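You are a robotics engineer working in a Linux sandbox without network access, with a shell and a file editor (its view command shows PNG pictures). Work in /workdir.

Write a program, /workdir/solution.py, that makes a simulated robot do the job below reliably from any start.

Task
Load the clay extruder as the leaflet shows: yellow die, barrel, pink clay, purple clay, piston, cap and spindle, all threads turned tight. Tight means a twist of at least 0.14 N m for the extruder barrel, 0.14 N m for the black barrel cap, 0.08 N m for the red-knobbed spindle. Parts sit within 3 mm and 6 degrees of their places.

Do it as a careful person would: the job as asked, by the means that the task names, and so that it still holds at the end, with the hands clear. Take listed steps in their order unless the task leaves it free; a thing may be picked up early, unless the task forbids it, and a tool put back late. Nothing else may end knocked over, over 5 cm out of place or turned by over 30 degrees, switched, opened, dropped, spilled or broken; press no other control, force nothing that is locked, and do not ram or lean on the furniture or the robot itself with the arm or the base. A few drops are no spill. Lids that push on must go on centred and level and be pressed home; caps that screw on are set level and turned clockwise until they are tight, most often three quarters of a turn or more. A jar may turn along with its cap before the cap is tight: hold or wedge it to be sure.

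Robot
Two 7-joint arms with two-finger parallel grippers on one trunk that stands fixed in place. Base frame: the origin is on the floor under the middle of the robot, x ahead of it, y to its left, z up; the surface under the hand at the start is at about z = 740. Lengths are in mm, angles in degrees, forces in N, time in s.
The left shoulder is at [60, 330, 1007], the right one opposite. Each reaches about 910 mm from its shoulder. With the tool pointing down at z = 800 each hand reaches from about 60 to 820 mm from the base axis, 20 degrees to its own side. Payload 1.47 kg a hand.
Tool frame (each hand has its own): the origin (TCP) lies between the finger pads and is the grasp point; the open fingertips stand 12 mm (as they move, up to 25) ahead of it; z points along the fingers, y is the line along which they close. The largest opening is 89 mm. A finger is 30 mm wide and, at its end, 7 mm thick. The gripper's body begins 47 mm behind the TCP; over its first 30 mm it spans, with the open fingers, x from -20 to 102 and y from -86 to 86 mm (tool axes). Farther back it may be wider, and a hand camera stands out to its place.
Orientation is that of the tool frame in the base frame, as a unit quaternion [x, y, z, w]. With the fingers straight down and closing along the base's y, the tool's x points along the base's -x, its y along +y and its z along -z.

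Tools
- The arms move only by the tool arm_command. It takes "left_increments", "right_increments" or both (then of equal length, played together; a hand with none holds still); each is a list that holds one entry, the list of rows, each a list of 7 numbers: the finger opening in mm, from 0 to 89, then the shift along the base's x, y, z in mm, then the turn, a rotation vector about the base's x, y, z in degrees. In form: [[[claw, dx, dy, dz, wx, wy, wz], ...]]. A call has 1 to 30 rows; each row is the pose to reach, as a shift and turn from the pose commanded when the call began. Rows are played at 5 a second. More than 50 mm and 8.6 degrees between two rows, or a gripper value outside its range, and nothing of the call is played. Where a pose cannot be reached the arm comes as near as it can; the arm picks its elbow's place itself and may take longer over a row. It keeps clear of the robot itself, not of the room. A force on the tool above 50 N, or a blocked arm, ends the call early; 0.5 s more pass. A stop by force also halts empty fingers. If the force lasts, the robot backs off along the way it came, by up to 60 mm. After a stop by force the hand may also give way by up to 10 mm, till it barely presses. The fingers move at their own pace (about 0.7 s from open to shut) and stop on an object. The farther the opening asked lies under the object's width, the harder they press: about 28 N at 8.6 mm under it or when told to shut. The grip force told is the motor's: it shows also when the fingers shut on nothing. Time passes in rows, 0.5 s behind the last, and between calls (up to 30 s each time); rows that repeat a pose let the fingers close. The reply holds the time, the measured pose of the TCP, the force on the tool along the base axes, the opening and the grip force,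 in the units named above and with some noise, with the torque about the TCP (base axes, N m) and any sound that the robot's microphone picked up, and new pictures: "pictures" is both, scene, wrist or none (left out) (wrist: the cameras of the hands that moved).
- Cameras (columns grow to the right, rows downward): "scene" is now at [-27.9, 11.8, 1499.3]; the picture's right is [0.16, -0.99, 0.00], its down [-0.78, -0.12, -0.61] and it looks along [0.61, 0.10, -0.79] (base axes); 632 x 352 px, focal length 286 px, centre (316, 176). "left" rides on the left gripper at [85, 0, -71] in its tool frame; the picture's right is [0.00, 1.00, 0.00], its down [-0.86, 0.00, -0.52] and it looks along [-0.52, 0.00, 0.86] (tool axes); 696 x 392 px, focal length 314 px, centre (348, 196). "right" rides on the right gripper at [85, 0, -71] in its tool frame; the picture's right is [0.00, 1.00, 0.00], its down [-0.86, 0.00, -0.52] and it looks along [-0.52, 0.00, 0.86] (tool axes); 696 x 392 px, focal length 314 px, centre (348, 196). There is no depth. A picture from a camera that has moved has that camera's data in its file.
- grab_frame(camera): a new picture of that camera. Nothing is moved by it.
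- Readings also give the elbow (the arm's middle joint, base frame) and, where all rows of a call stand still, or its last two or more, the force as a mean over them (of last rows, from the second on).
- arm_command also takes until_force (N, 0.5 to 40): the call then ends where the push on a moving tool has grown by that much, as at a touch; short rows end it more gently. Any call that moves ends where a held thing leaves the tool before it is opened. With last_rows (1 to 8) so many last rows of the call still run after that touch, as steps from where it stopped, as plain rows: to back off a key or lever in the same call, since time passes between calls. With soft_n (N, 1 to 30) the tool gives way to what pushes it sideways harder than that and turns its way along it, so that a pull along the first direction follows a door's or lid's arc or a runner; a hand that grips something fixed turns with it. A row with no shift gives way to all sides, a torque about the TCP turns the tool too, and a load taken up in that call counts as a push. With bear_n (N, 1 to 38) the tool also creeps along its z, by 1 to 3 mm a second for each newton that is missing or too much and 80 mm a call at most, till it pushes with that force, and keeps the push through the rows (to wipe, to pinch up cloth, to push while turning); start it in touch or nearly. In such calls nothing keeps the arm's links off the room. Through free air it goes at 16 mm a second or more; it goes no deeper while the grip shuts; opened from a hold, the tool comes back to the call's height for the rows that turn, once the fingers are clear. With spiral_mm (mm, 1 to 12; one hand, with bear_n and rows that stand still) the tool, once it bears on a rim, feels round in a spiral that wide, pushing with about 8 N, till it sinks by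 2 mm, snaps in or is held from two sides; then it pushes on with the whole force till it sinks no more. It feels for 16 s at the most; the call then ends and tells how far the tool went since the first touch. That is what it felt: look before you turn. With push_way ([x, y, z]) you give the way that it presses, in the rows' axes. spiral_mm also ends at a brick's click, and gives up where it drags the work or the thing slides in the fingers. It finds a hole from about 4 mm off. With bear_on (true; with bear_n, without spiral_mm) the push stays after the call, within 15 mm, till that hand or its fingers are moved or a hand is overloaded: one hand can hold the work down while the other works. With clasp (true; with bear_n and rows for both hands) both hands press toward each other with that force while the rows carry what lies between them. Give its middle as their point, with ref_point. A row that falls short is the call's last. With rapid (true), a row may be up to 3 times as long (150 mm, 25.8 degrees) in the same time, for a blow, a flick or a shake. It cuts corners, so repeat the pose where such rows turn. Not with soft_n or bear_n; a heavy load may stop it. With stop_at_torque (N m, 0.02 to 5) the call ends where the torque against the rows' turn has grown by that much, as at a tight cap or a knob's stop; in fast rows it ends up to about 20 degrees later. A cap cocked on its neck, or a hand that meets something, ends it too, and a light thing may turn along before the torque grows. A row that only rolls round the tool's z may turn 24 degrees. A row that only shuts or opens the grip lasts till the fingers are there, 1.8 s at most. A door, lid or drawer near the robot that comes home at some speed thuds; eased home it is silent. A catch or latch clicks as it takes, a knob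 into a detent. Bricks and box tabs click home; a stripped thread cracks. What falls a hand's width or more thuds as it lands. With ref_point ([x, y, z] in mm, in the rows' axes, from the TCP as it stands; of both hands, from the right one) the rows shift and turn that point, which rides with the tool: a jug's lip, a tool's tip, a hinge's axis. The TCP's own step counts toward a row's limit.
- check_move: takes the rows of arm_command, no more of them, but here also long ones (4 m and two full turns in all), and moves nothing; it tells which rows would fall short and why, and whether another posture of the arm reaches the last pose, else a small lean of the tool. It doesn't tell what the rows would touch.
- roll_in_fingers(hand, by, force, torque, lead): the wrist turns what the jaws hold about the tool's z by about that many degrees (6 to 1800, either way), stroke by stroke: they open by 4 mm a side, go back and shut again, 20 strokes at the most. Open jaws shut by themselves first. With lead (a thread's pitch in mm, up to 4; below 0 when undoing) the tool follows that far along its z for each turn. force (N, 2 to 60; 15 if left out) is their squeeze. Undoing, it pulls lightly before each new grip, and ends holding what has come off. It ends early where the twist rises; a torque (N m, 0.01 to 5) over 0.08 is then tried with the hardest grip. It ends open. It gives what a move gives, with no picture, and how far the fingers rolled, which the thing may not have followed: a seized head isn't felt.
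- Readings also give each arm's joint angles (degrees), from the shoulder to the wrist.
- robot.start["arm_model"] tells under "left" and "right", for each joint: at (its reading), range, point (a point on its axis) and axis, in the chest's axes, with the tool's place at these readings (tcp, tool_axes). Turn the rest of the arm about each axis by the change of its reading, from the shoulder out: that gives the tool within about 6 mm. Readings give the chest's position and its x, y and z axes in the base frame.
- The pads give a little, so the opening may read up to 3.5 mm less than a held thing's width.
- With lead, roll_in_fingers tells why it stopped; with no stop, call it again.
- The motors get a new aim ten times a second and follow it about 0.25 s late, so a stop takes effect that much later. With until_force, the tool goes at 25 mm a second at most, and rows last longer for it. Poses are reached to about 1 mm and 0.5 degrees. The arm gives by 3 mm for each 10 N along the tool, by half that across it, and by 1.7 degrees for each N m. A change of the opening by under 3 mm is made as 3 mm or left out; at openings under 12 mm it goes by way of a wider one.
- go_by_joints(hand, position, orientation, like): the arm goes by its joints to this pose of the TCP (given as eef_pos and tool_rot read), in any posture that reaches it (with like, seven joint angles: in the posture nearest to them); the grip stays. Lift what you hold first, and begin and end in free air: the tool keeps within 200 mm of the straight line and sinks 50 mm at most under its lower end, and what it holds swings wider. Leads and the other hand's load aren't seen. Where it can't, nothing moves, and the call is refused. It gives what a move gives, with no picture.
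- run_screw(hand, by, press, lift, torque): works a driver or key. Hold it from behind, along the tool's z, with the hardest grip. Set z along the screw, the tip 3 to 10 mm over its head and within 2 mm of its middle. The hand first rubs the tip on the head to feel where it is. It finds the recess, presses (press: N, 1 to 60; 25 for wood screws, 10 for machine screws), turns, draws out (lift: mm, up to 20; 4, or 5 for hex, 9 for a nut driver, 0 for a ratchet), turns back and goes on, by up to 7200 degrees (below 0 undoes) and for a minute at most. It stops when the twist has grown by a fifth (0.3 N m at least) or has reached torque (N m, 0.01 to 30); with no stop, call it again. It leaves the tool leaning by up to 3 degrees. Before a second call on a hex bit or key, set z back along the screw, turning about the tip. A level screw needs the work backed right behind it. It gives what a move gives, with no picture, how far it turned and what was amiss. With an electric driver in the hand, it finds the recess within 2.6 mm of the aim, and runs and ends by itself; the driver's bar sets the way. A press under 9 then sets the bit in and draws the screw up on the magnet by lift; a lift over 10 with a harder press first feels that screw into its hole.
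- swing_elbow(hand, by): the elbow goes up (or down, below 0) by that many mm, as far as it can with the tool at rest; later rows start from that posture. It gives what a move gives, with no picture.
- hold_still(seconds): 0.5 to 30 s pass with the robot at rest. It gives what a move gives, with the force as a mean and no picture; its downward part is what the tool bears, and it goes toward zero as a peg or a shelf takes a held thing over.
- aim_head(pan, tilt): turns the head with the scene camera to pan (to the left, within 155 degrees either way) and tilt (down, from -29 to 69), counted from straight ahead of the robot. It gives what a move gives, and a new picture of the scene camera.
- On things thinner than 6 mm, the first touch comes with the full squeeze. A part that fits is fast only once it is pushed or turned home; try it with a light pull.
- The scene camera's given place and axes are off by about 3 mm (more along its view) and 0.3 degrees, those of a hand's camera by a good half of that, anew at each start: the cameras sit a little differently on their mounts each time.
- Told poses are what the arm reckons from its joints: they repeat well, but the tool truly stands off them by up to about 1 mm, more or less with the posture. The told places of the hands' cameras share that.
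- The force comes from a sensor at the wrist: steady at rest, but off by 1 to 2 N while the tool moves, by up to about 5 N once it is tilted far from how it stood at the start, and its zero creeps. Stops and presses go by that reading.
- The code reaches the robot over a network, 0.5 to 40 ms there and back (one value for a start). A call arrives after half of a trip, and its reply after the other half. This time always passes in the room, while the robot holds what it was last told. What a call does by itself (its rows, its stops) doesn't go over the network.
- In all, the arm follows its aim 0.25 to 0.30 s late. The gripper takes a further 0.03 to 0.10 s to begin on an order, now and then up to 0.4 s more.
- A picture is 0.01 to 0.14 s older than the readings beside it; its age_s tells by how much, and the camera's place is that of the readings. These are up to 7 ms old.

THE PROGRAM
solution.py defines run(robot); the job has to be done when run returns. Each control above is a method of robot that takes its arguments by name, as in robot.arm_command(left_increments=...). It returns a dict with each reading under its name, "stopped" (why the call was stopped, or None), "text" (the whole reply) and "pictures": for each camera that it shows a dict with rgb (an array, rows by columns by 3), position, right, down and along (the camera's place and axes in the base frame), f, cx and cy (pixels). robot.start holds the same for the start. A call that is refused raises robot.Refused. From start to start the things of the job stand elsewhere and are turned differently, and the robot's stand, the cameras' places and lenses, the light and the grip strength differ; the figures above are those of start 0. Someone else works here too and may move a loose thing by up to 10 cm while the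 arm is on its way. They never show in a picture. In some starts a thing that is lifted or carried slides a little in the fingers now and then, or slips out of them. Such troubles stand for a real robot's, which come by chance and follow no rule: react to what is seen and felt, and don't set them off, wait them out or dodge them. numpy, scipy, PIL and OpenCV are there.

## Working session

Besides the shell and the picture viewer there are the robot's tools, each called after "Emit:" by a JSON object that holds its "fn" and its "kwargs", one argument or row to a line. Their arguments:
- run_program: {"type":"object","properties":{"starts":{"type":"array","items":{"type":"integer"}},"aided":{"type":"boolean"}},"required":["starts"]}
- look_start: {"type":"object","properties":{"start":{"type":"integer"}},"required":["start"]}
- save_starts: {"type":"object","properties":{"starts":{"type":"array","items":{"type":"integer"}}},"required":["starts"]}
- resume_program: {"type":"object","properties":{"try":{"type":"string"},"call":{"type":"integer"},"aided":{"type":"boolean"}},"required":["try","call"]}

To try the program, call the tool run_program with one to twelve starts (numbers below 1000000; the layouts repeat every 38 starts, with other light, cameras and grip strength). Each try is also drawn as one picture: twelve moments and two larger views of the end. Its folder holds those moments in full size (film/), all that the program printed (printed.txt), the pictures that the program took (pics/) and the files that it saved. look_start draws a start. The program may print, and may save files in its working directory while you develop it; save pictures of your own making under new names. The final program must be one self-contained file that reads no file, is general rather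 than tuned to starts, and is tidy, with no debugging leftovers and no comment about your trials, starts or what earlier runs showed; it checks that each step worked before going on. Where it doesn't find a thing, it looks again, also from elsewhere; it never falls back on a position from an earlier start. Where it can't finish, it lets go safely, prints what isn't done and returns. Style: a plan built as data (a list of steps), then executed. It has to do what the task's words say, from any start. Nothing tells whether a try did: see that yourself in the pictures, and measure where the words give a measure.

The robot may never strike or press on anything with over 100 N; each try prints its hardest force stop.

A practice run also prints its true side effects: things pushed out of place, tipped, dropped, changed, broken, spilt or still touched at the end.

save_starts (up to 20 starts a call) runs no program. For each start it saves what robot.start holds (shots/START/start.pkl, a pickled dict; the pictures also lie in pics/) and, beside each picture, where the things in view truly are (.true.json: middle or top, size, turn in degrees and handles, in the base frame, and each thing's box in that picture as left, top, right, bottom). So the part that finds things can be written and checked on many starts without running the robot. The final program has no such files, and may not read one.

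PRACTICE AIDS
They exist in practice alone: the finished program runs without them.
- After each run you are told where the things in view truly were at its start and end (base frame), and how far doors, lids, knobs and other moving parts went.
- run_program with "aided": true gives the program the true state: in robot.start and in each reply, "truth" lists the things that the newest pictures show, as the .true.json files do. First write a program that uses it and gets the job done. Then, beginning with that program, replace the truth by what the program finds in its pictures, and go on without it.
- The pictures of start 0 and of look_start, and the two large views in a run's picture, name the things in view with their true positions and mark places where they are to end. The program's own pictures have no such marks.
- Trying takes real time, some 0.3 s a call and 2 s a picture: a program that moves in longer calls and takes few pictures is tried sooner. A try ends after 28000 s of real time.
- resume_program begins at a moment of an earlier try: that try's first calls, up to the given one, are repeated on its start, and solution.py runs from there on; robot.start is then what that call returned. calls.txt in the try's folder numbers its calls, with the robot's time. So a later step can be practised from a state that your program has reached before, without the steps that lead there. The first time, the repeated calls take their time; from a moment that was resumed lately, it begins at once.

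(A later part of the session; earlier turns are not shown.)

View /workdir/v/a.png

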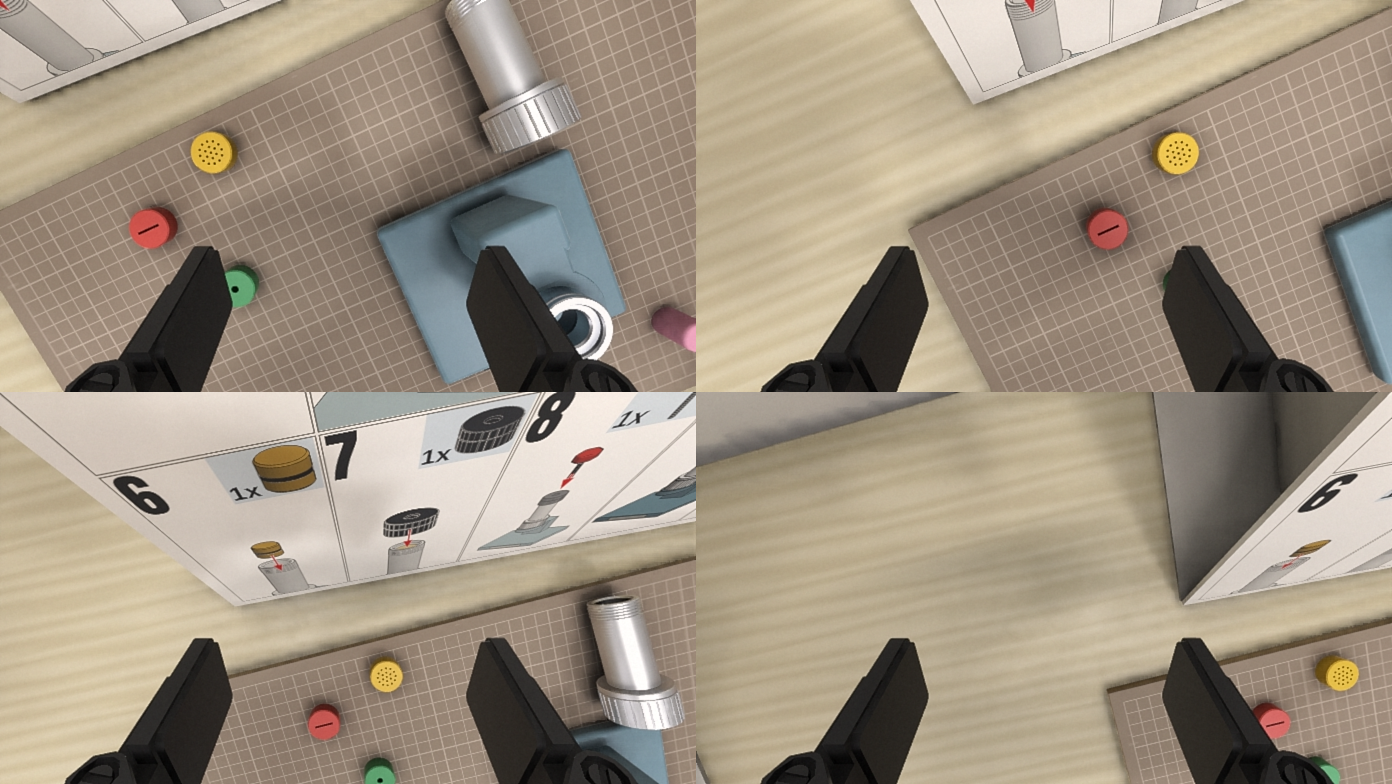

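```bash
cd /workdir && wc -l src/*.py && cat mk mkd
```

```text
  101 src/a_geometry.py
  121 src/b1_models.py
  208 src/b2_vision.py
  257 src/b3_scene.py
  371 src/c_arm.py
  153 src/d_plan.py
  327 src/e_job.py
 1538 total
#!/bin/bash
# ./mk [dev files...] : solution.py = src/*.py (or $SRC) + the given files
cd /workdir; cat ${SRC:-src/*.py} "$@" > solution.py; python -m py_compile solution.py && wc -l solution.py
#!/bin/bash
cd /workdir; ./mk dev/qual.py dev/dbg.py "$@"
```

```bash
cd /workdir && cat src/a_geometry.py src/b1_models.py src/b2_vision.py
```

```text
import copy
import functools
import itertools
from typing import NamedTuple

import cv2
import numpy as np
from scipy import ndimage
from scipy.optimize import least_squares, linear_sum_assignment
from scipy.spatial.transform import Rotation

X, Y, Z = np.eye(3)


class Failed(Exception):
    """A step, or one attempt at it, did not work."""


class Refusal(Failed):
    """The robot would not carry out a call."""


# ------------------------------------------------------------------ geometry

def unit(v):
    return np.asarray(v, float) / np.maximum(np.linalg.norm(v, axis=-1, keepdims=True), 1e-9)


def turn(axis, degrees):
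    return Rotation.from_rotvec(np.asarray(axis, float) * degrees, degrees=True).as_matrix()


def angle(a, b):
    return float(np.degrees(np.arccos(np.clip(unit(a) @ unit(b), -1, 1))))


def bearing(v):
    return float(np.degrees(np.arctan2(v[1], v[0])))


def heading(degrees):
    return turn(Z, degrees) @ X


def upright_frame(axis, across=None):
    """Axes with that z; their y is level, or else as near as can be to the direction across."""
    y = np.cross(Z, heading(bearing(axis))) if across is None else across
    x = unit(np.cross(y, axis))
    return np.c_[x, np.cross(unit(axis), x), unit(axis)]


def swing(a, b):
    """The shortest rotation that takes direction a to direction b."""
    return Rotation.align_vectors([b], [a])[0].as_matrix()


def cheapest(options):
    """The options whose first entry, their cost, is finite, cheapest first."""
    return sorted((option for option in options if np.isfinite(option[0])), key=lambda option: option[0])


class Pose:
    """A rigid frame. The operator @ chains frames or maps points."""

    def __init__(self, p=(0, 0, 0), R=np.eye(3)):
        self.p, self.R = np.array(p, float), np.array(R, float)
        self.x, self.y, self.z = self.R.T

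    def __matmul__(self, other):
        if isinstance(other, Pose):
            return Pose(self @ other.p, self.R @ other.R)
        return np.asarray(other, float) @ self.R.T + self.p

    def inv(self):
        return Pose(-self.R.T @ self.p, self.R.T)

    def shifted(self, by):
        return Pose(self.p + by, self.R)

    def turned(self, R, about=None):
        about = self.p if about is None else np.asarray(about)
        return Pose(about + R @ (self.p - about), R @ self.R)

    def nudged(self, d):
        """Shifted by d[:3] and turned by the rotation vector d[3:], in its own axes."""
        return self @ Pose(d[:3], turn(d[3:], 1))

    def moved(self, way):
        """Shifted by way[:3] and turned by the rotation vector way[3:], in base axes."""
        return Pose(self.p + way[:3], turn(way[3:], 1) @ self.R)

    def way_to(self, other):
        """Shift and rotation vector, in base axes, from this frame to the other."""
        spin = Rotation.from_matrix(other.R @ self.R.T).as_rotvec(degrees=True)
        return np.r_[other.p - self.p, spin]


def tool_axes(camera_side, pitch=0.0):
    """Fingers down and the camera toward that bearing, then pitched up toward it."""
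    return turn(Z, camera_side) @ turn(Y, -pitch) @ turn(X, 180)


# -------------------------------------------------------------------- shapes

def outside(excess):
    """Signed distance to a solid, from how far a point lies beyond each pair of its faces."""
    beyond = np.sqrt(sum(np.maximum(e, 0) ** 2 for e in excess))
    return beyond + np.minimum(np.maximum.reduce(excess), 0)


class Drum:
    """A round piece about the z axis, with eased rims and perhaps six flats."""

    def __init__(self, colours, radius, low, high, ease=0.7, flats=0.0):
        self.colours, self.radius, self.low, self.high = colours.split(), radius, low, high
        a = np.radians(np.arange(0, 360, 10))
        r = radius - flats * np.sin(3 * a) ** 2
        self.corners = np.vstack([
            np.c_[(r - inset) * np.cos(a), (r - inset) * np.sin(a), np.full(len(a), z)]
            for inset, z in ((ease, low), (0, low + ease), (0, high - ease), (ease, high))])

    def distance(self, p):
        return outside([np.hypot(p[..., 0], p[..., 1]) - self.radius,
                        np.maximum(p[..., 2] - self.high, self.low - p[..., 2])])

    def raised(self, by):
        other = copy.copy(self)
        other.low, other.high, other.corners = self.low + by, self.high + by, self.corners + by * Z
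        return other

    def skin(self, spacing):
        rims = self.corners.reshape(4, -1, 3)
        return np.vstack([
            *np.linspace(rims[1], rims[2], int((self.high - self.low) / spacing) + 2),
            *[rim * [k, k, 1] for rim in rims[::3] for k in np.arange(1, 0, -spacing / self.radius)]])


class Box:
    """A block between two opposite corners, perhaps with eased edges."""

    def __init__(self, colours, one, other, ease=0.0):
        self.colours = colours.split()
        self.low, self.high = np.sort(np.array([one, other], float), 0)
        self.corners = np.stack(np.meshgrid(*zip(self.low, self.high)), -1).reshape(-1, 3)
        if ease:
            inward = ease * np.sign(self.corners.mean(0) - self.corners)
            self.corners = np.vstack([self.corners + inward * (1 - axis) for axis in (X, Y, Z)])

    def distance(self, p):
        return outside([np.maximum(p[..., k] - self.high[k], self.low[k] - p[..., k]) for k in range(3)])

    def skin(self, spacing):
        ticks = [np.linspace(a, b, int(np.ceil((b - a) / spacing)) + 1)
                 for a, b in zip(self.low, self.high)]
        p = np.stack(np.meshgrid(*ticks), -1).reshape(-1, 3)
        return p[self.distance(p) > -1e-6]


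class Thing:
    """A known shape. Its pieces are looked for in pictures; its bulk is only kept clear of.

    rests are the tilts of its z axis at which it lies on a flat top; berth is a margin all round it.
    """

    def __init__(self, name, pieces, bulk=(), rests=(0,), pose=None, berth=0.0):
        self.name, self.pieces, self.bulk, self.solids = name, pieces, bulk, [*pieces, *bulk]
        self.rests, self.pose, self.berth = rests, pose, berth
        self.corners = np.vstack([solid.corners for solid in self.solids])
        self.size = np.linalg.norm(self.corners, axis=1).max() + berth

    def skin(self):
        return np.vstack([solid.skin(3.0) for solid in self.solids])

    def distance(self, points):
        local = self.pose.inv() @ points
        return np.minimum.reduce([solid.distance(local) for solid in self.solids]) - self.berth

    def resting(self, place, R):
        """Its pose with these axes when its lowest point is at the height of the place."""
        return Pose(place - Z * (self.corners @ R[2]).min(), R)


def clearance(points, things, limit=60.0):
    """How far each point is from the nearest of the things, up to a limit."""
    gap = np.full(points.shape[:-1], limit)
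    for thing in things:
        near = np.linalg.norm(points - thing.pose.p, axis=-1) < thing.size + limit
        gap[near] = np.minimum(gap[near], thing.distance(points[near]))
    return gap


def hidden(points, eye, things):
    """Which points have one of the things between them and the eye."""
    sight = points[:, None] + unit(eye - points)[:, None] * np.geomspace(2, 180, 24)[:, None]
    return (clearance(sight, things, 2.0) < 1.0).any(1)


def fingertip(opening):
    """How far the fingertips stand ahead of the TCP; the fingers swing on links."""
    return np.sqrt(55.0 ** 2 - (opening / 2 - 9) ** 2) - 30.0


def finger_boxes(opening):
    tip, y = fingertip(opening), opening / 2
    return [Box("", (-x, side * (y + inner), tip - back), (x, side * (y + outer), tip - front))
            for side in (1, -1) for x, inner, outer, front, back in (
                (15.5, 0, 7.7, 0, 20), (15.5, 0, 14, 20, 38), (18, 1, 28, 38, 56), (18, 8, 42, 56, 85))]


PALM = [Box("", *corners) for corners in (
    [(-24, -56, -80), (24, 56, -47)], [(-14, -80, -100), (14, 80, -55)],
    [(-40, -58, -150), (40, 58, -80)], [(-62, -22, -122), (-38, 22, -76)],
    [(70, -13, -86), (102, 13, -50)], [(35, -6, -95), (75, 6, -70)],
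    [(-45, -45, -290), (45, 45, -150)])]


@functools.cache
def hand_points(opening):
    """Points all over the gripper, its camera and the wrist, in the tool frame."""
    boxes = [*finger_boxes(opening), *PALM]
    return np.vstack([box.skin(np.clip(-box.high[2] / 4 + 8, 5.2, 30)) for box in boxes])

# -------------------------------------------------------------------- vision

# Log red/green and log blue/green of each material, counted from those of the work top.
HUES = {
    "top": [(0.02, 0.02), (-0.04, -0.03), (0.05, -0.05), (-0.06, -0.12), (0.08, 0.04)],
    "steel": [(-0.08, 0.11), (-0.11, 0.16)],
    "blue": [(-0.25, 0.19), (-0.4, 0.25)],
    "yellow": [(0.08, -0.6), (0.1, -1.0), (-0.08, -0.42), (0.22, -0.85)],
    "pink": [(0.13, 0.25), (0.28, 0.26), (0.42, 0.28)],
    "purple": [(0.08, 0.44), (0.2, 0.55)],
    "red": [(0.55, 0.04), (0.9, 0.0)],
    "green": [(-0.5, -0.2), (-0.8, -0.3)],
    "wood": [(0.16, -0.19), (0.27, -0.3)],
}
LABELS = [*HUES, "black", "glare", "hand"]


def log_colours(rgb):
    """Log brightness, log red/green and log blue/green."""
    log = np.log(cv2.GaussianBlur(rgb.astype(np.float32), (0, 0), 0.9) + 4)
    return np.dstack([log.mean(2), log[..., 0] - log[..., 1], log[..., 2] - log[..., 1]])


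def sample(image, uv, method=cv2.INTER_LINEAR):
    uv = uv.astype(np.float32)
    return cv2.remap(image, uv[..., 0], uv[..., 1], method, borderMode=cv2.BORDER_REPLICATE)


class View:
    """A picture of a hand camera, with the camera's pose and a material label for each pixel."""

    def __init__(self, picture, tool, mount, opening, cast=None):
        self.rgb = picture["rgb"].astype(np.float32)
        self.tool, self.camera = tool, tool @ mount
        self.f, self.centre = picture["f"], np.array([picture["cx"], picture["cy"]]) - 0.5
        self.size = np.array(self.rgb.shape[1::-1])
        self.hand = self.own_fingers(opening)
        self.screens = []
        colours = log_colours(self.rgb)
        typical = np.median(colours[~self.hand], 0)
        self.cast = typical[1:] if cast is None else cast
        self.bright = colours[..., 0] - typical[0]
        self.hue = colours[..., 1:] - self.cast
        gaps = [np.min([((self.hue - np.float32(h)) ** 2).sum(2) for h in hues], 0)
                for hues in HUES.values()]
        self.labels = np.argmin(gaps, 0).astype(np.uint8)
        grey = self.has("top", "steel")
        self.labels[self.has("steel") & (self.bright < -0.4) | grey & (self.bright < -0.9)] = (
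            LABELS.index("black"))
        self.labels[grey & (self.rgb[..., :2].min(2) > 236)] = LABELS.index("glare")
        self.labels[self.hand] = LABELS.index("hand")

    def has(self, *colours):
        return np.isin(self.labels, [LABELS.index(colour) for colour in colours])

    def likeness(self, piece):
        """1 where a pixel has the piece's colour, and a half where glare leaves that open."""
        table = [1.0 if name in piece.colours else 0.5 * (name == "glare") for name in LABELS]
        return np.float32(table)[self.labels]

    def brownness(self):
        """From 0 on the pale yellow table to 1 on the brown board."""
        return np.clip(self.hue.sum(2) / 0.25 + 0.5, 0, 1)

    def project(self, points):
        q = self.camera.inv() @ points
        return q[..., :2] / np.maximum(q[..., 2:], 5) * self.f + self.centre

    def at_height(self, uv, z):
        ray = np.insert((np.asarray(uv) - self.centre) / self.f, 2, 1, -1) @ self.camera.R.T
        return self.camera.p + ray * (z - self.camera.p[2]) / np.minimum(ray[..., 2:], -0.05)

    def shows(self, points):
        uv = self.project(points)
        within = ((uv > 3) & (uv < self.size - 4)).all(-1)
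        pixel = np.clip(uv, 0, self.size - 1).astype(int)
        return within & ~self.hand[pixel[..., 1], pixel[..., 0]]

    def cover(self, *clouds):
        """Mask of what the convex hulls of these point sets cover."""
        mask = np.zeros(self.rgb.shape[:2], np.uint8)
        for cloud in clouds:
            uv = np.clip(self.project(cloud), -2000, 2000)
            cv2.fillConvexPoly(mask, cv2.convexHull(np.int32(uv * 8)), 1, shift=3)
        return mask > 0

    def own_fingers(self, opening):
        tip, y = fingertip(opening), opening / 2
        boxes = [Box("", (-17, y - 0.3, tip - 60), (17, y + 10, tip)),
                 Box("", (-18, y + 1, tip - 70), (19, y + 30, tip - 34))]
        return self.cover(*[self.tool @ (box.corners * [1, side, 1])
                            for box in boxes for side in (1, -1)])

    def outline(self, pieces, pose):
        """Points on the visible outline of a shape: places, picture normals, and the piece of each."""
        clouds = [pose @ piece.corners for piece in pieces]
        if not any(self.shows(cloud).any() for cloud in clouds) and len(clouds[0]) > 8:
            return
        flats = [self.project(cloud).astype(np.float32) for cloud in clouds]
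        hulls = [cv2.convexHull(flat, returnPoints=False)[:, 0] for flat in flats]
        sides = [np.roll(flat[hull], -1, 0) - flat[hull] for flat, hull in zip(flats, hulls)]
        normals = [unit(side[:, ::-1] * [1, -1]) for side in sides]
        for k, piece in enumerate(pieces):
            hull = np.r_[hulls[k], hulls[k][0]]
            run = np.r_[0, np.cumsum(np.linalg.norm(sides[k], axis=1))]
            at = np.arange(0, run[-1], max(2.0, run[-1] / 160))
            points = np.transpose([np.interp(at, run, c) for c in clouds[k][hull].T])
            normal = normals[k][np.searchsorted(run, at, "right") - 1]
            free, uv = self.shows(points), self.project(points)
            if self.screens:
                free &= ~hidden(points, self.camera.p, self.screens)
            for j in set(range(len(pieces))) - {k}:
                free &= ((uv[:, None] - flats[j][hulls[j]]) * normals[j]).sum(2).max(1) > 1.5
            if free.any():
                yield points[free], normal[free], piece

    def edges(self, points, normals, colours, reach):
        """For outline points: how many pixels off the true edge is along the normal, and how clear."""
        t = np.arange(-reach - 3, reach + 3.1, 0.5)
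        uv = self.project(points)[:, None] + normals[:, None] * t[:, None]
        along = normals[:, None, ::-1] * [0.8, -0.8]
        line = sum(sample(self.rgb, uv + k * along) for k in (-1, 0, 1))
        line = line @ np.transpose([[0.33, 0.33, 0.33], [1.5, -1.5, 0], [0, -1.5, 1.5]])
        line /= line[..., 0].mean(1)[:, None, None] + 30
        step = np.linalg.norm(ndimage.gaussian_filter1d(line, 2.2, 1, order=1, mode="nearest"), axis=2)
        clarity = step / (step + 0.04)
        labels = sample(self.labels, uv, cv2.INTER_NEAREST)
        merit = clarity - 0.3 * (t / (reach + 1)) ** 2
        if colours:
            vote = np.array([1.0 if name in colours else 0.0 if name in ("glare", "hand", "black")
                             else -1.0 for name in LABELS])
            merit = merit + np.cumsum(vote[labels], 1) * 0.06
        peak = (step >= np.roll(step, 1, 1)) & (step >= np.roll(step, -1, 1))
        merit = np.where(abs(t) > reach, -9, merit + 0.15 * peak)
        rows, k = np.arange(len(points)), merit.argmax(1)
        a, b, c = (step[rows, k + j] for j in (-1, 0, 1))
        fine = np.clip((a - c) / np.minimum(2 * (a - 2 * b + c), -1e-9), -0.5, 0.5)
        clear = labels[rows, k] != LABELS.index("hand")
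        return t[k] + 0.5 * fine, clarity[rows, k] * clear * np.where(peak[rows, k], 1, 0.5)

    def slopes(self, points, normals, centre):
        """Pixels that outline points move along their normals per mm and per degree about a centre."""
        q = self.camera.inv() @ points
        push = np.c_[normals, -(normals * q[:, :2]).sum(1) / q[:, 2]] * self.f / q[:, 2:]
        push = push @ self.camera.R.T
        return np.c_[push, np.radians(np.cross(points - centre, push))]


def fit(pieces, pose, views, freedom, axes=np.eye(3), reaches=(8, 6, 4, 3, 2, 2)):
    """Fit a shape's outline to the pictures. Returns its pose and a quality from 0 to 1.

    freedom is how far it may stray: mm along and degrees about each of the axes.
    """
    frame = np.kron(np.eye(2), axes)
    stiffness = frame / np.maximum(freedom, 1e-3) ** 2 @ frame.T
    anchor, quality = pose, 0.0
    for reach in reaches:
        found = [(view.slopes(points, normals, pose.p), *view.edges(points, normals, piece.colours, reach))
                 for view in views for points, normals, piece in view.outline(pieces, pose)]
        if not found:
            return pose, 0.0
        slope, off, clarity = map(np.concatenate, zip(*found))
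        step = np.zeros(6)
        for scale in (reach, reach / 2, reach / 3):
            weight = clarity / (1 + ((off - slope @ step) / scale) ** 2) ** 2
            step = np.linalg.solve(slope.T * weight @ slope + stiffness,
                                   slope.T * weight @ off + stiffness @ pose.way_to(anchor))
        pose = pose.moved(step)
        hits = np.minimum(clarity / 0.5, 1) * np.exp(-(off - slope @ step) ** 2 / 1.5)
        quality = hits.sum() / max(len(hits), 30)
    return pose, float(quality)


def finger_edges(opening):
    """Points on the outline of the open fingers in the tool frame, and which way is out."""
    y = opening / 2
    lines = [((15, y + 2.5, 10.23), (15, y + 5.5, 10.23), (0, 0, 1)),
             ((11, y + 0.56, 11.28), (-11, y + 0.56, 11.17), (0, -1, 0)),
             ((-15.67, y + 0.56, 7), (-15.67, y + 0.56, -17), (0, -1, 0)),
             ((15, y + 7.64, 9), (15, y + 7.64, -2), (0, 1, 0))]
    for side in (1, -1):
        for a, b, out in np.array(lines) * [1, side, 1]:
            yield np.linspace(a, b, 8), out


def calibrate(picture, mount, opening):
    """The camera's true place on the hand, from where the open fingers appear."""
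    view = View(picture, Pose(), mount, opening)
    grey, nudge = view.rgb.mean(2), np.zeros(6)
    for reach, ceiling in ((13, 110), (6, 255), (3, 255), (3, 255)):
        seen, t = [], np.arange(-reach, reach + 0.1, 0.1)
        for points, out in finger_edges(opening):
            uv = view.project(points)
            normal = unit((uv[-1] - uv[0])[::-1] * [1, -1])
            normal *= np.sign(normal @ (view.project(points[0] + out) - uv[0]))
            line = sample(np.minimum(grey, ceiling), uv[:, None] + np.outer(t, normal))
            off = t[ndimage.gaussian_filter1d(line, 7, 1, order=1, mode="nearest").argmax(1)]
            seen.append((points, normal, uv @ normal + off))

        def misfit(d):
            view.camera = mount.nudged(d)
            gaps = [view.project(points) @ normal - edge for points, normal, edge in seen]
            return np.r_[np.ravel(gaps) / 0.3, d / [1.3, 1.3, 2, 0.12, 0.12, 0.12]]

        nudge = least_squares(misfit, nudge, loss="soft_l1").x
    return mount.nudged(nudge)
```

```bash
cd /workdir && cat src/b3_scene.py
```

```text
# --------------------------------------------------------------------- scene

TABLE_HEIGHT = 740.0
BOSS_HEIGHT = TABLE_HEIGHT + 77
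FOUND = 0.45
CELL = 2.0
MAP = np.moveaxis(np.mgrid[280:1000:CELL, -660:660:CELL, 757:758], 0, -1)[:, :, 0]


class Overhead:
    """Some views laid over a zone of a level map of the work top."""

    def __init__(self, views, zone=True):
        self.views = views
        self.pixels = [view.project(MAP) for view in views]
        self.seen = [view.shows(MAP) & zone for view in views]

    def mean(self, image_of):
        total = sum(sample(np.float32(image_of(view)), uv) * seen
                    for view, uv, seen in zip(self.views, self.pixels, self.seen))
        return np.float32(total / np.maximum(sum(self.seen), 1))

    def colours(self, pieces):
        return [self.mean(lambda view: view.likeness(piece)) for piece in pieces]

    def matches(self, pieces, maps, attitudes, count):
        """The best (attitude, place) pairs: the footprint is filled on the maps, its surround is not."""
        filled = np.argwhere(maps[0] > 0.3)
        if not len(filled):
            return []
        pad = int(2 * max(abs(piece.corners).max() for piece in pieces) / CELL)
        window = tuple(map(slice, np.maximum(filled.min(0) - pad, 0), filled.max(0) + pad))
        seen = np.float32(np.any(self.seen, 0))

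        def share(image, mask):
            inside, known = (cv2.filter2D(layer[window], -1, np.float32(mask / mask.sum()),
                                          borderType=cv2.BORDER_CONSTANT) for layer in (image, seen))
            return inside / np.maximum(known, 0.6)

        found, best = [], []
        for R in attitudes:
            masks, band = footprints(pieces, R)
            merit = (np.mean([share(image, mask) for image, mask in zip(maps, masks)], 0)
                     - 0.7 * share(np.max(maps, 0), band))
            peaks = (merit == cv2.dilate(merit, np.ones((13, 13)))) & (merit > 0.2)
            found += [(value, R, place) for value, place in zip(merit[peaks], MAP[window][peaks])]
        for value, R, place in sorted(found, key=lambda item: -item[0]):
            if sum(np.linalg.norm(place - other) < 20 for _, other in best) < 2:
                best.append((R, place))
            if len(best) == count:
                break
        return best


def footprints(pieces, R):
    """Map masks of the turned pieces as seen from above, and of a band round them all."""
    flats = [piece.corners @ R[:2].T / CELL for piece in pieces]
    middle = int(max(abs(flat).max() for flat in flats)) + 5
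    masks = np.zeros((len(pieces), 2 * middle + 1, 2 * middle + 1), np.uint8)
    for mask, flat in zip(masks, flats):
        cv2.fillConvexPoly(mask, cv2.convexHull(np.int32((flat[:, ::-1] + middle) * 8)), 1, shift=3)
    whole = masks.any(0)
    return masks, ndimage.binary_dilation(whole, iterations=4) & ~whole


def rated_fit(pieces, pose, views, freedom, **options):
    """A fit whose quality also counts how much of the shape has the right colours."""
    pose, quality = fit(pieces, pose, views, freedom, **options)
    right = np.concatenate([view.likeness(piece)[view.cover(pose @ piece.corners) & ~view.hand]
                            for view in views for piece in pieces])
    return pose, quality * min(1.0, right.sum() / (0.65 * len(right) + 20))


def best_fit(fits):
    return max(fits, key=lambda pair: pair[1], default=(None, 0.0))


class Scene:
    """The things on the table, and where they were last seen."""

    def __init__(self):
        self.table = Thing("table", [Box("", (-3000, -3000, -100), (3000, 3000, 0))],
                           pose=Pose(Z * TABLE_HEIGHT))
        self.board = Thing("work board", [Box("", (-150, -300, -9), (150, 300, 0))],
                           [Box("", (35, -255, 0), (75, -215, 30))])
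        self.leaflet = Thing("leaflet", [Box("steel glare", (0, -210, 0), (2, 210, 286))],
                             [Box("", (0, -210, 0), (150, 210, 286))])
        self.stand = Thing("stand", [Box("blue", (-50, -62, -65.5), (62, 62, -58), ease=1.3),
                                     Drum("steel glare", 16.5, -12, 0, ease=0.3)],
                           [Drum("", 24, -24, -12), Box("", (0, -21, -58), (52, 21, -12))])
        self.parts = {part.name: part for part in (
            Thing("yellow die", [Drum("yellow", 11.9, -5.5, 5.5)], rests=(0, 90)),
            Thing("barrel", [Drum("steel", 14.4, -17.8, 42), Drum("steel", 21.4, -42, -22.4),
                             Drum("steel", 20.4, -22.4, -17.8)], rests=(96, 0, 180)),
            Thing("pink clay", [Drum("pink", 9.4, -11, 11, ease=1.2)], rests=(0, 90)),
            Thing("purple clay", [Drum("purple", 9.4, -11, 11, ease=1.2)], rests=(0, 90)),
            Thing("piston", [Drum("yellow wood", 9.7, -8, 8)], rests=(0, 90)),
            Thing("cap", [Drum("black", 19.2, -9.5, 9.5)], rests=(0, 90)),
            Thing("spindle", [Drum("red", 17, 20.3, 34, ease=1.6, flats=2.2),
                              Drum("steel black glare", 3.0, -33.5, 15.5)],
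                  [Drum("", 7.5, 15.5, 20.3)], rests=(77, 180)),
            Thing("green die", [Drum("green", 11.9, -5.5, 5.5)]),
            Thing("red die", [Drum("red", 11.9, -5.5, 5.5)]))}

    def ground(self, place):
        """The point of the table, the board or the stand's plate that is under a place."""
        heights = [TABLE_HEIGHT]
        for thing in (self.board, self.stand):
            plate, local = thing.pieces[0], thing.pose.inv() @ np.r_[place[:2], 0]
            if (plate.low < local)[:2].all() and (local < plate.high)[:2].all():
                heights.append(thing.pose.p[2] + plate.high[2])
        return np.r_[place[:2], max(heights)]

    def heights(self, place, reach):
        """The heights of the ground round a place."""
        return {round(self.ground(place + reach * heading(way))[2]) for way in range(0, 360, 45)}

    def find_fixtures(self, views):
        """Find the board, the stand and the leaflet, which all face the robot. Tells if all are known."""
        def find(thing, key, maps, height, lean=0):
            facing = [turn(Z, yaw) for yaw in (-8, -4, 0, 4, 8)]
            pose, quality = best_fit(
                fit(thing.pieces, Pose([*place[:2], height], R @ turn(Y, lean)), views,
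                    [10, 20, 0, 0, 0, 4], reaches=(14, 10, 6, 4, 3, 2))
                for R, place in above.matches(key, maps, facing, 4))
            if quality > 0.3:
                thing.pose = pose
            return thing.pose

        above = Overhead(views)
        plate, foot = self.stand.pieces[:1], [Box("steel glare", (0, -210, 0), (30, 210, 0))]
        return (find(self.board, self.board.pieces, [above.mean(View.brownness)], TABLE_HEIGHT + 9)
                and find(self.leaflet, foot, above.colours(foot), TABLE_HEIGHT, lean=22)
                and find(self.stand, plate, Overhead(views, self.zone(15)).colours(plate), BOSS_HEIGHT))

    def zone(self, margin):
        """The part of the map that is within a margin of the board."""
        return (self.board.distance(MAP) < margin) & (self.leaflet.distance(MAP) > 0)

    def things(self, *but):
        everything = [self.table, self.board, self.leaflet, self.stand, *self.parts.values()]
        return [thing for thing in everything if thing.pose and thing not in but]

    def mount(self, part, height):
        """Count a part as a piece of the extruder from now on."""
        stand, pieces = self.stand, [piece.raised(height) for piece in part.pieces]
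        self.stand = Thing(stand.name, stand.pieces + pieces, stand.bulk, pose=stand.pose)
        del self.parts[part.name]

    @property
    def top(self):
        return self.stand.corners[:, 2].max()

    def on_axis(self, height):
        return self.stand.pose.shifted(height * Z)

    def rim(self, radius):
        """A circle round the axis, level with the extruder's top."""
        return self.on_axis(self.top) @ [radius * heading(way) for way in range(0, 360, 20)]

    def bore_shows(self, part, views):
        """Whether the shiny bore mirrors that part's colour rather than that of the part before it."""
        shares = [np.concatenate([view.has(*piece.colours)[view.cover(self.rim(8))] for view in views]).mean()
                  for piece in (part.pieces[0], self.stand.pieces[-1])]
        return shares[0] > max(0.1, shares[1])

    def find_extruder(self, views, screens):
        """Measure where the extruder stands now: first its plate, then what is on top."""
        for view in views:
            view.screens = screens
        plate, *top = self.stand.pieces
        last = Pose([*self.stand.pose.p[:2], BOSS_HEIGHT], self.stand.pose.R)
        above = Overhead(views, self.zone(15))
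        turns = [turn(Z, yaw) @ last.R for yaw in range(-30, 31, 10)]
        guesses = [Pose([*place[:2], BOSS_HEIGHT], R)
                   for R, place in above.matches([plate], above.colours([plate]), turns, 2)]
        pose, quality = best_fit(rated_fit([plate], guess, views, [10, 10, 0, 0, 0, 5])
                                 for guess in [last, *guesses])
        if quality < 0.2:
            raise Failed("the extruder is not where it was")
        self.stand.pose = fit(top, pose, views, [1, 1, 0.2, 0, 0, 0], reaches=(4, 3, 2, 2))[0]

    def settle(self, part, guess, views):
        """Fit a part that is about at the guess: resting on a flat top, or leaning at an edge."""
        def flat_fit(start, **options):
            return rated_fit(part.pieces, start, views, [8, 8, 0.3, 20 * (not level), 0, 20], axes=axes, **options)

        level = abs(guess.z[2]) > 0.99
        axes = turn(Z, bearing(guess.z))
        fits = [flat_fit(part.resting(np.r_[guess.p[:2], z], guess.R)) for z in self.heights(guess.p, 7)]
        if part.size > 30 and not level:
            fits += [flat_fit(guess.turned(turn(Z, way)), reaches=(16, 12, 8, 6, 4, 3, 2)) for way in (0, 180)]
            pose = best_fit(fits)[0]
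            fits += [flat_fit(pose.shifted(5 * way * axes[:, 0]).nudged([0, 0, 0, 0, 0, 20 * way])) for way in (1, -1)]
        pose, quality = best_fit(fits)
        fits = [(pose, quality + 0.04) for pose, quality in fits]
        if quality > 0.12 and len(self.heights(pose.p, part.size + 3)) > 1:
            ways = [25 * heading(way) for way in range(0, 360, 90)] if level else np.outer([-9, 0, 9], axes[:, 1])
            fits += [rated_fit(part.pieces, pose.turned(turn(way, 1)), views, [6, 6, 6, 20, 20, 20]) for way in ways]
        return best_fit((pose, quality - self.doubt(part, pose)) for pose, quality in fits)

    def doubt(self, part, pose):
        """A mark-down for a pose that floats, sinks into something, or leans on nothing."""
        skin = pose @ part.skin
        gaps = sorted(thing.distance(skin).min() for thing in (self.table, self.board, self.stand))
        leans = 6 < angle(pose.z * np.sign(pose.z[2]), Z) < 60
        return 0.08 * np.sqrt(sum(max(0, abs(gap) - 1.5) for gap in gaps[:1 + leans]))

    def candidates(self, part, above):
        """Fits of a part where it was, and wherever its colours show."""
        maps, guesses = above.colours(part.pieces), []
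        for tilt in part.rests:
            ways = range(0, 360 if part.size > 30 else 180, 15) if tilt % 180 else [0]
            attitudes = [turn(Z, way) @ turn(Y, tilt) for way in ways]
            guesses += [part.resting(self.ground(place), R)
                        for R, place in above.matches(part.pieces, maps, attitudes, 4)]
        fits = [self.settle(part, guess, above.views) for guess in guesses]
        if part.pose:
            pose, quality = rated_fit(part.pieces, part.pose, above.views, [4, 4, 4, 6, 6, 6])
            fits.append((pose, quality - self.doubt(part, pose)))
        return fits

    def update(self, views, wanted, margin=150.0):
        """Look on and round the board for the wanted part, lost ones, and those that the views should show.

        Of these, a part that is not found counts as lost. Parts of a like colour compete for each spot.
        """
        for view in views:
            paper = view.cover(self.leaflet.pose @ self.leaflet.pieces[0].corners) & view.has("steel")
            view.labels[paper] = LABELS.index("glare")
            view.hand |= view.cover(*[thing.pose @ solid.corners
                                      for thing in (self.board, self.stand) for solid in thing.solids[1:]])
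            view.labels[view.hand] = LABELS.index("hand")
        due = [part for part in self.parts.values() if part is wanted or not part.pose
               or sum(view.shows(part.pose @ part.corners).all() for view in views) > 1]
        colours = {part.pieces[0].colours[0] for part in due}
        parts = [part for part in self.parts.values() if part.pieces[0].colours[0] in colours]
        others = [part for part in self.parts.values() if part.pose and part not in parts]
        above = Overhead(views, self.zone(margin) & (clearance(MAP, others, 5.0) > 2))
        spots, offers = [], {}
        for row, part in enumerate(parts):
            for pose, quality in self.candidates(part, above):
                middle = pose @ part.pieces[0].corners.mean(0)
                near = [k for k, spot in enumerate(spots) if np.linalg.norm(spot - middle) < 14]
                key = (row, near[0] if near else len(spots))
                spots += [] if near else [middle]
                stayed = part.pose is not None and np.linalg.norm(part.pose.p - pose.p) < 15
                merit = quality + 0.15 * stayed
                if merit > offers.get(key, (FOUND,))[0]:
                    offers[key] = (merit, pose)
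        merits = np.zeros((len(parts), len(spots) + len(parts)))
        for key, (merit, _) in offers.items():
            merits[key] = merit
        for key in zip(*linear_sum_assignment(merits, maximize=True)):
            if key in offers or parts[key[0]] in due:
                parts[key[0]].pose = offers.get(key, (0, None))[1]
```

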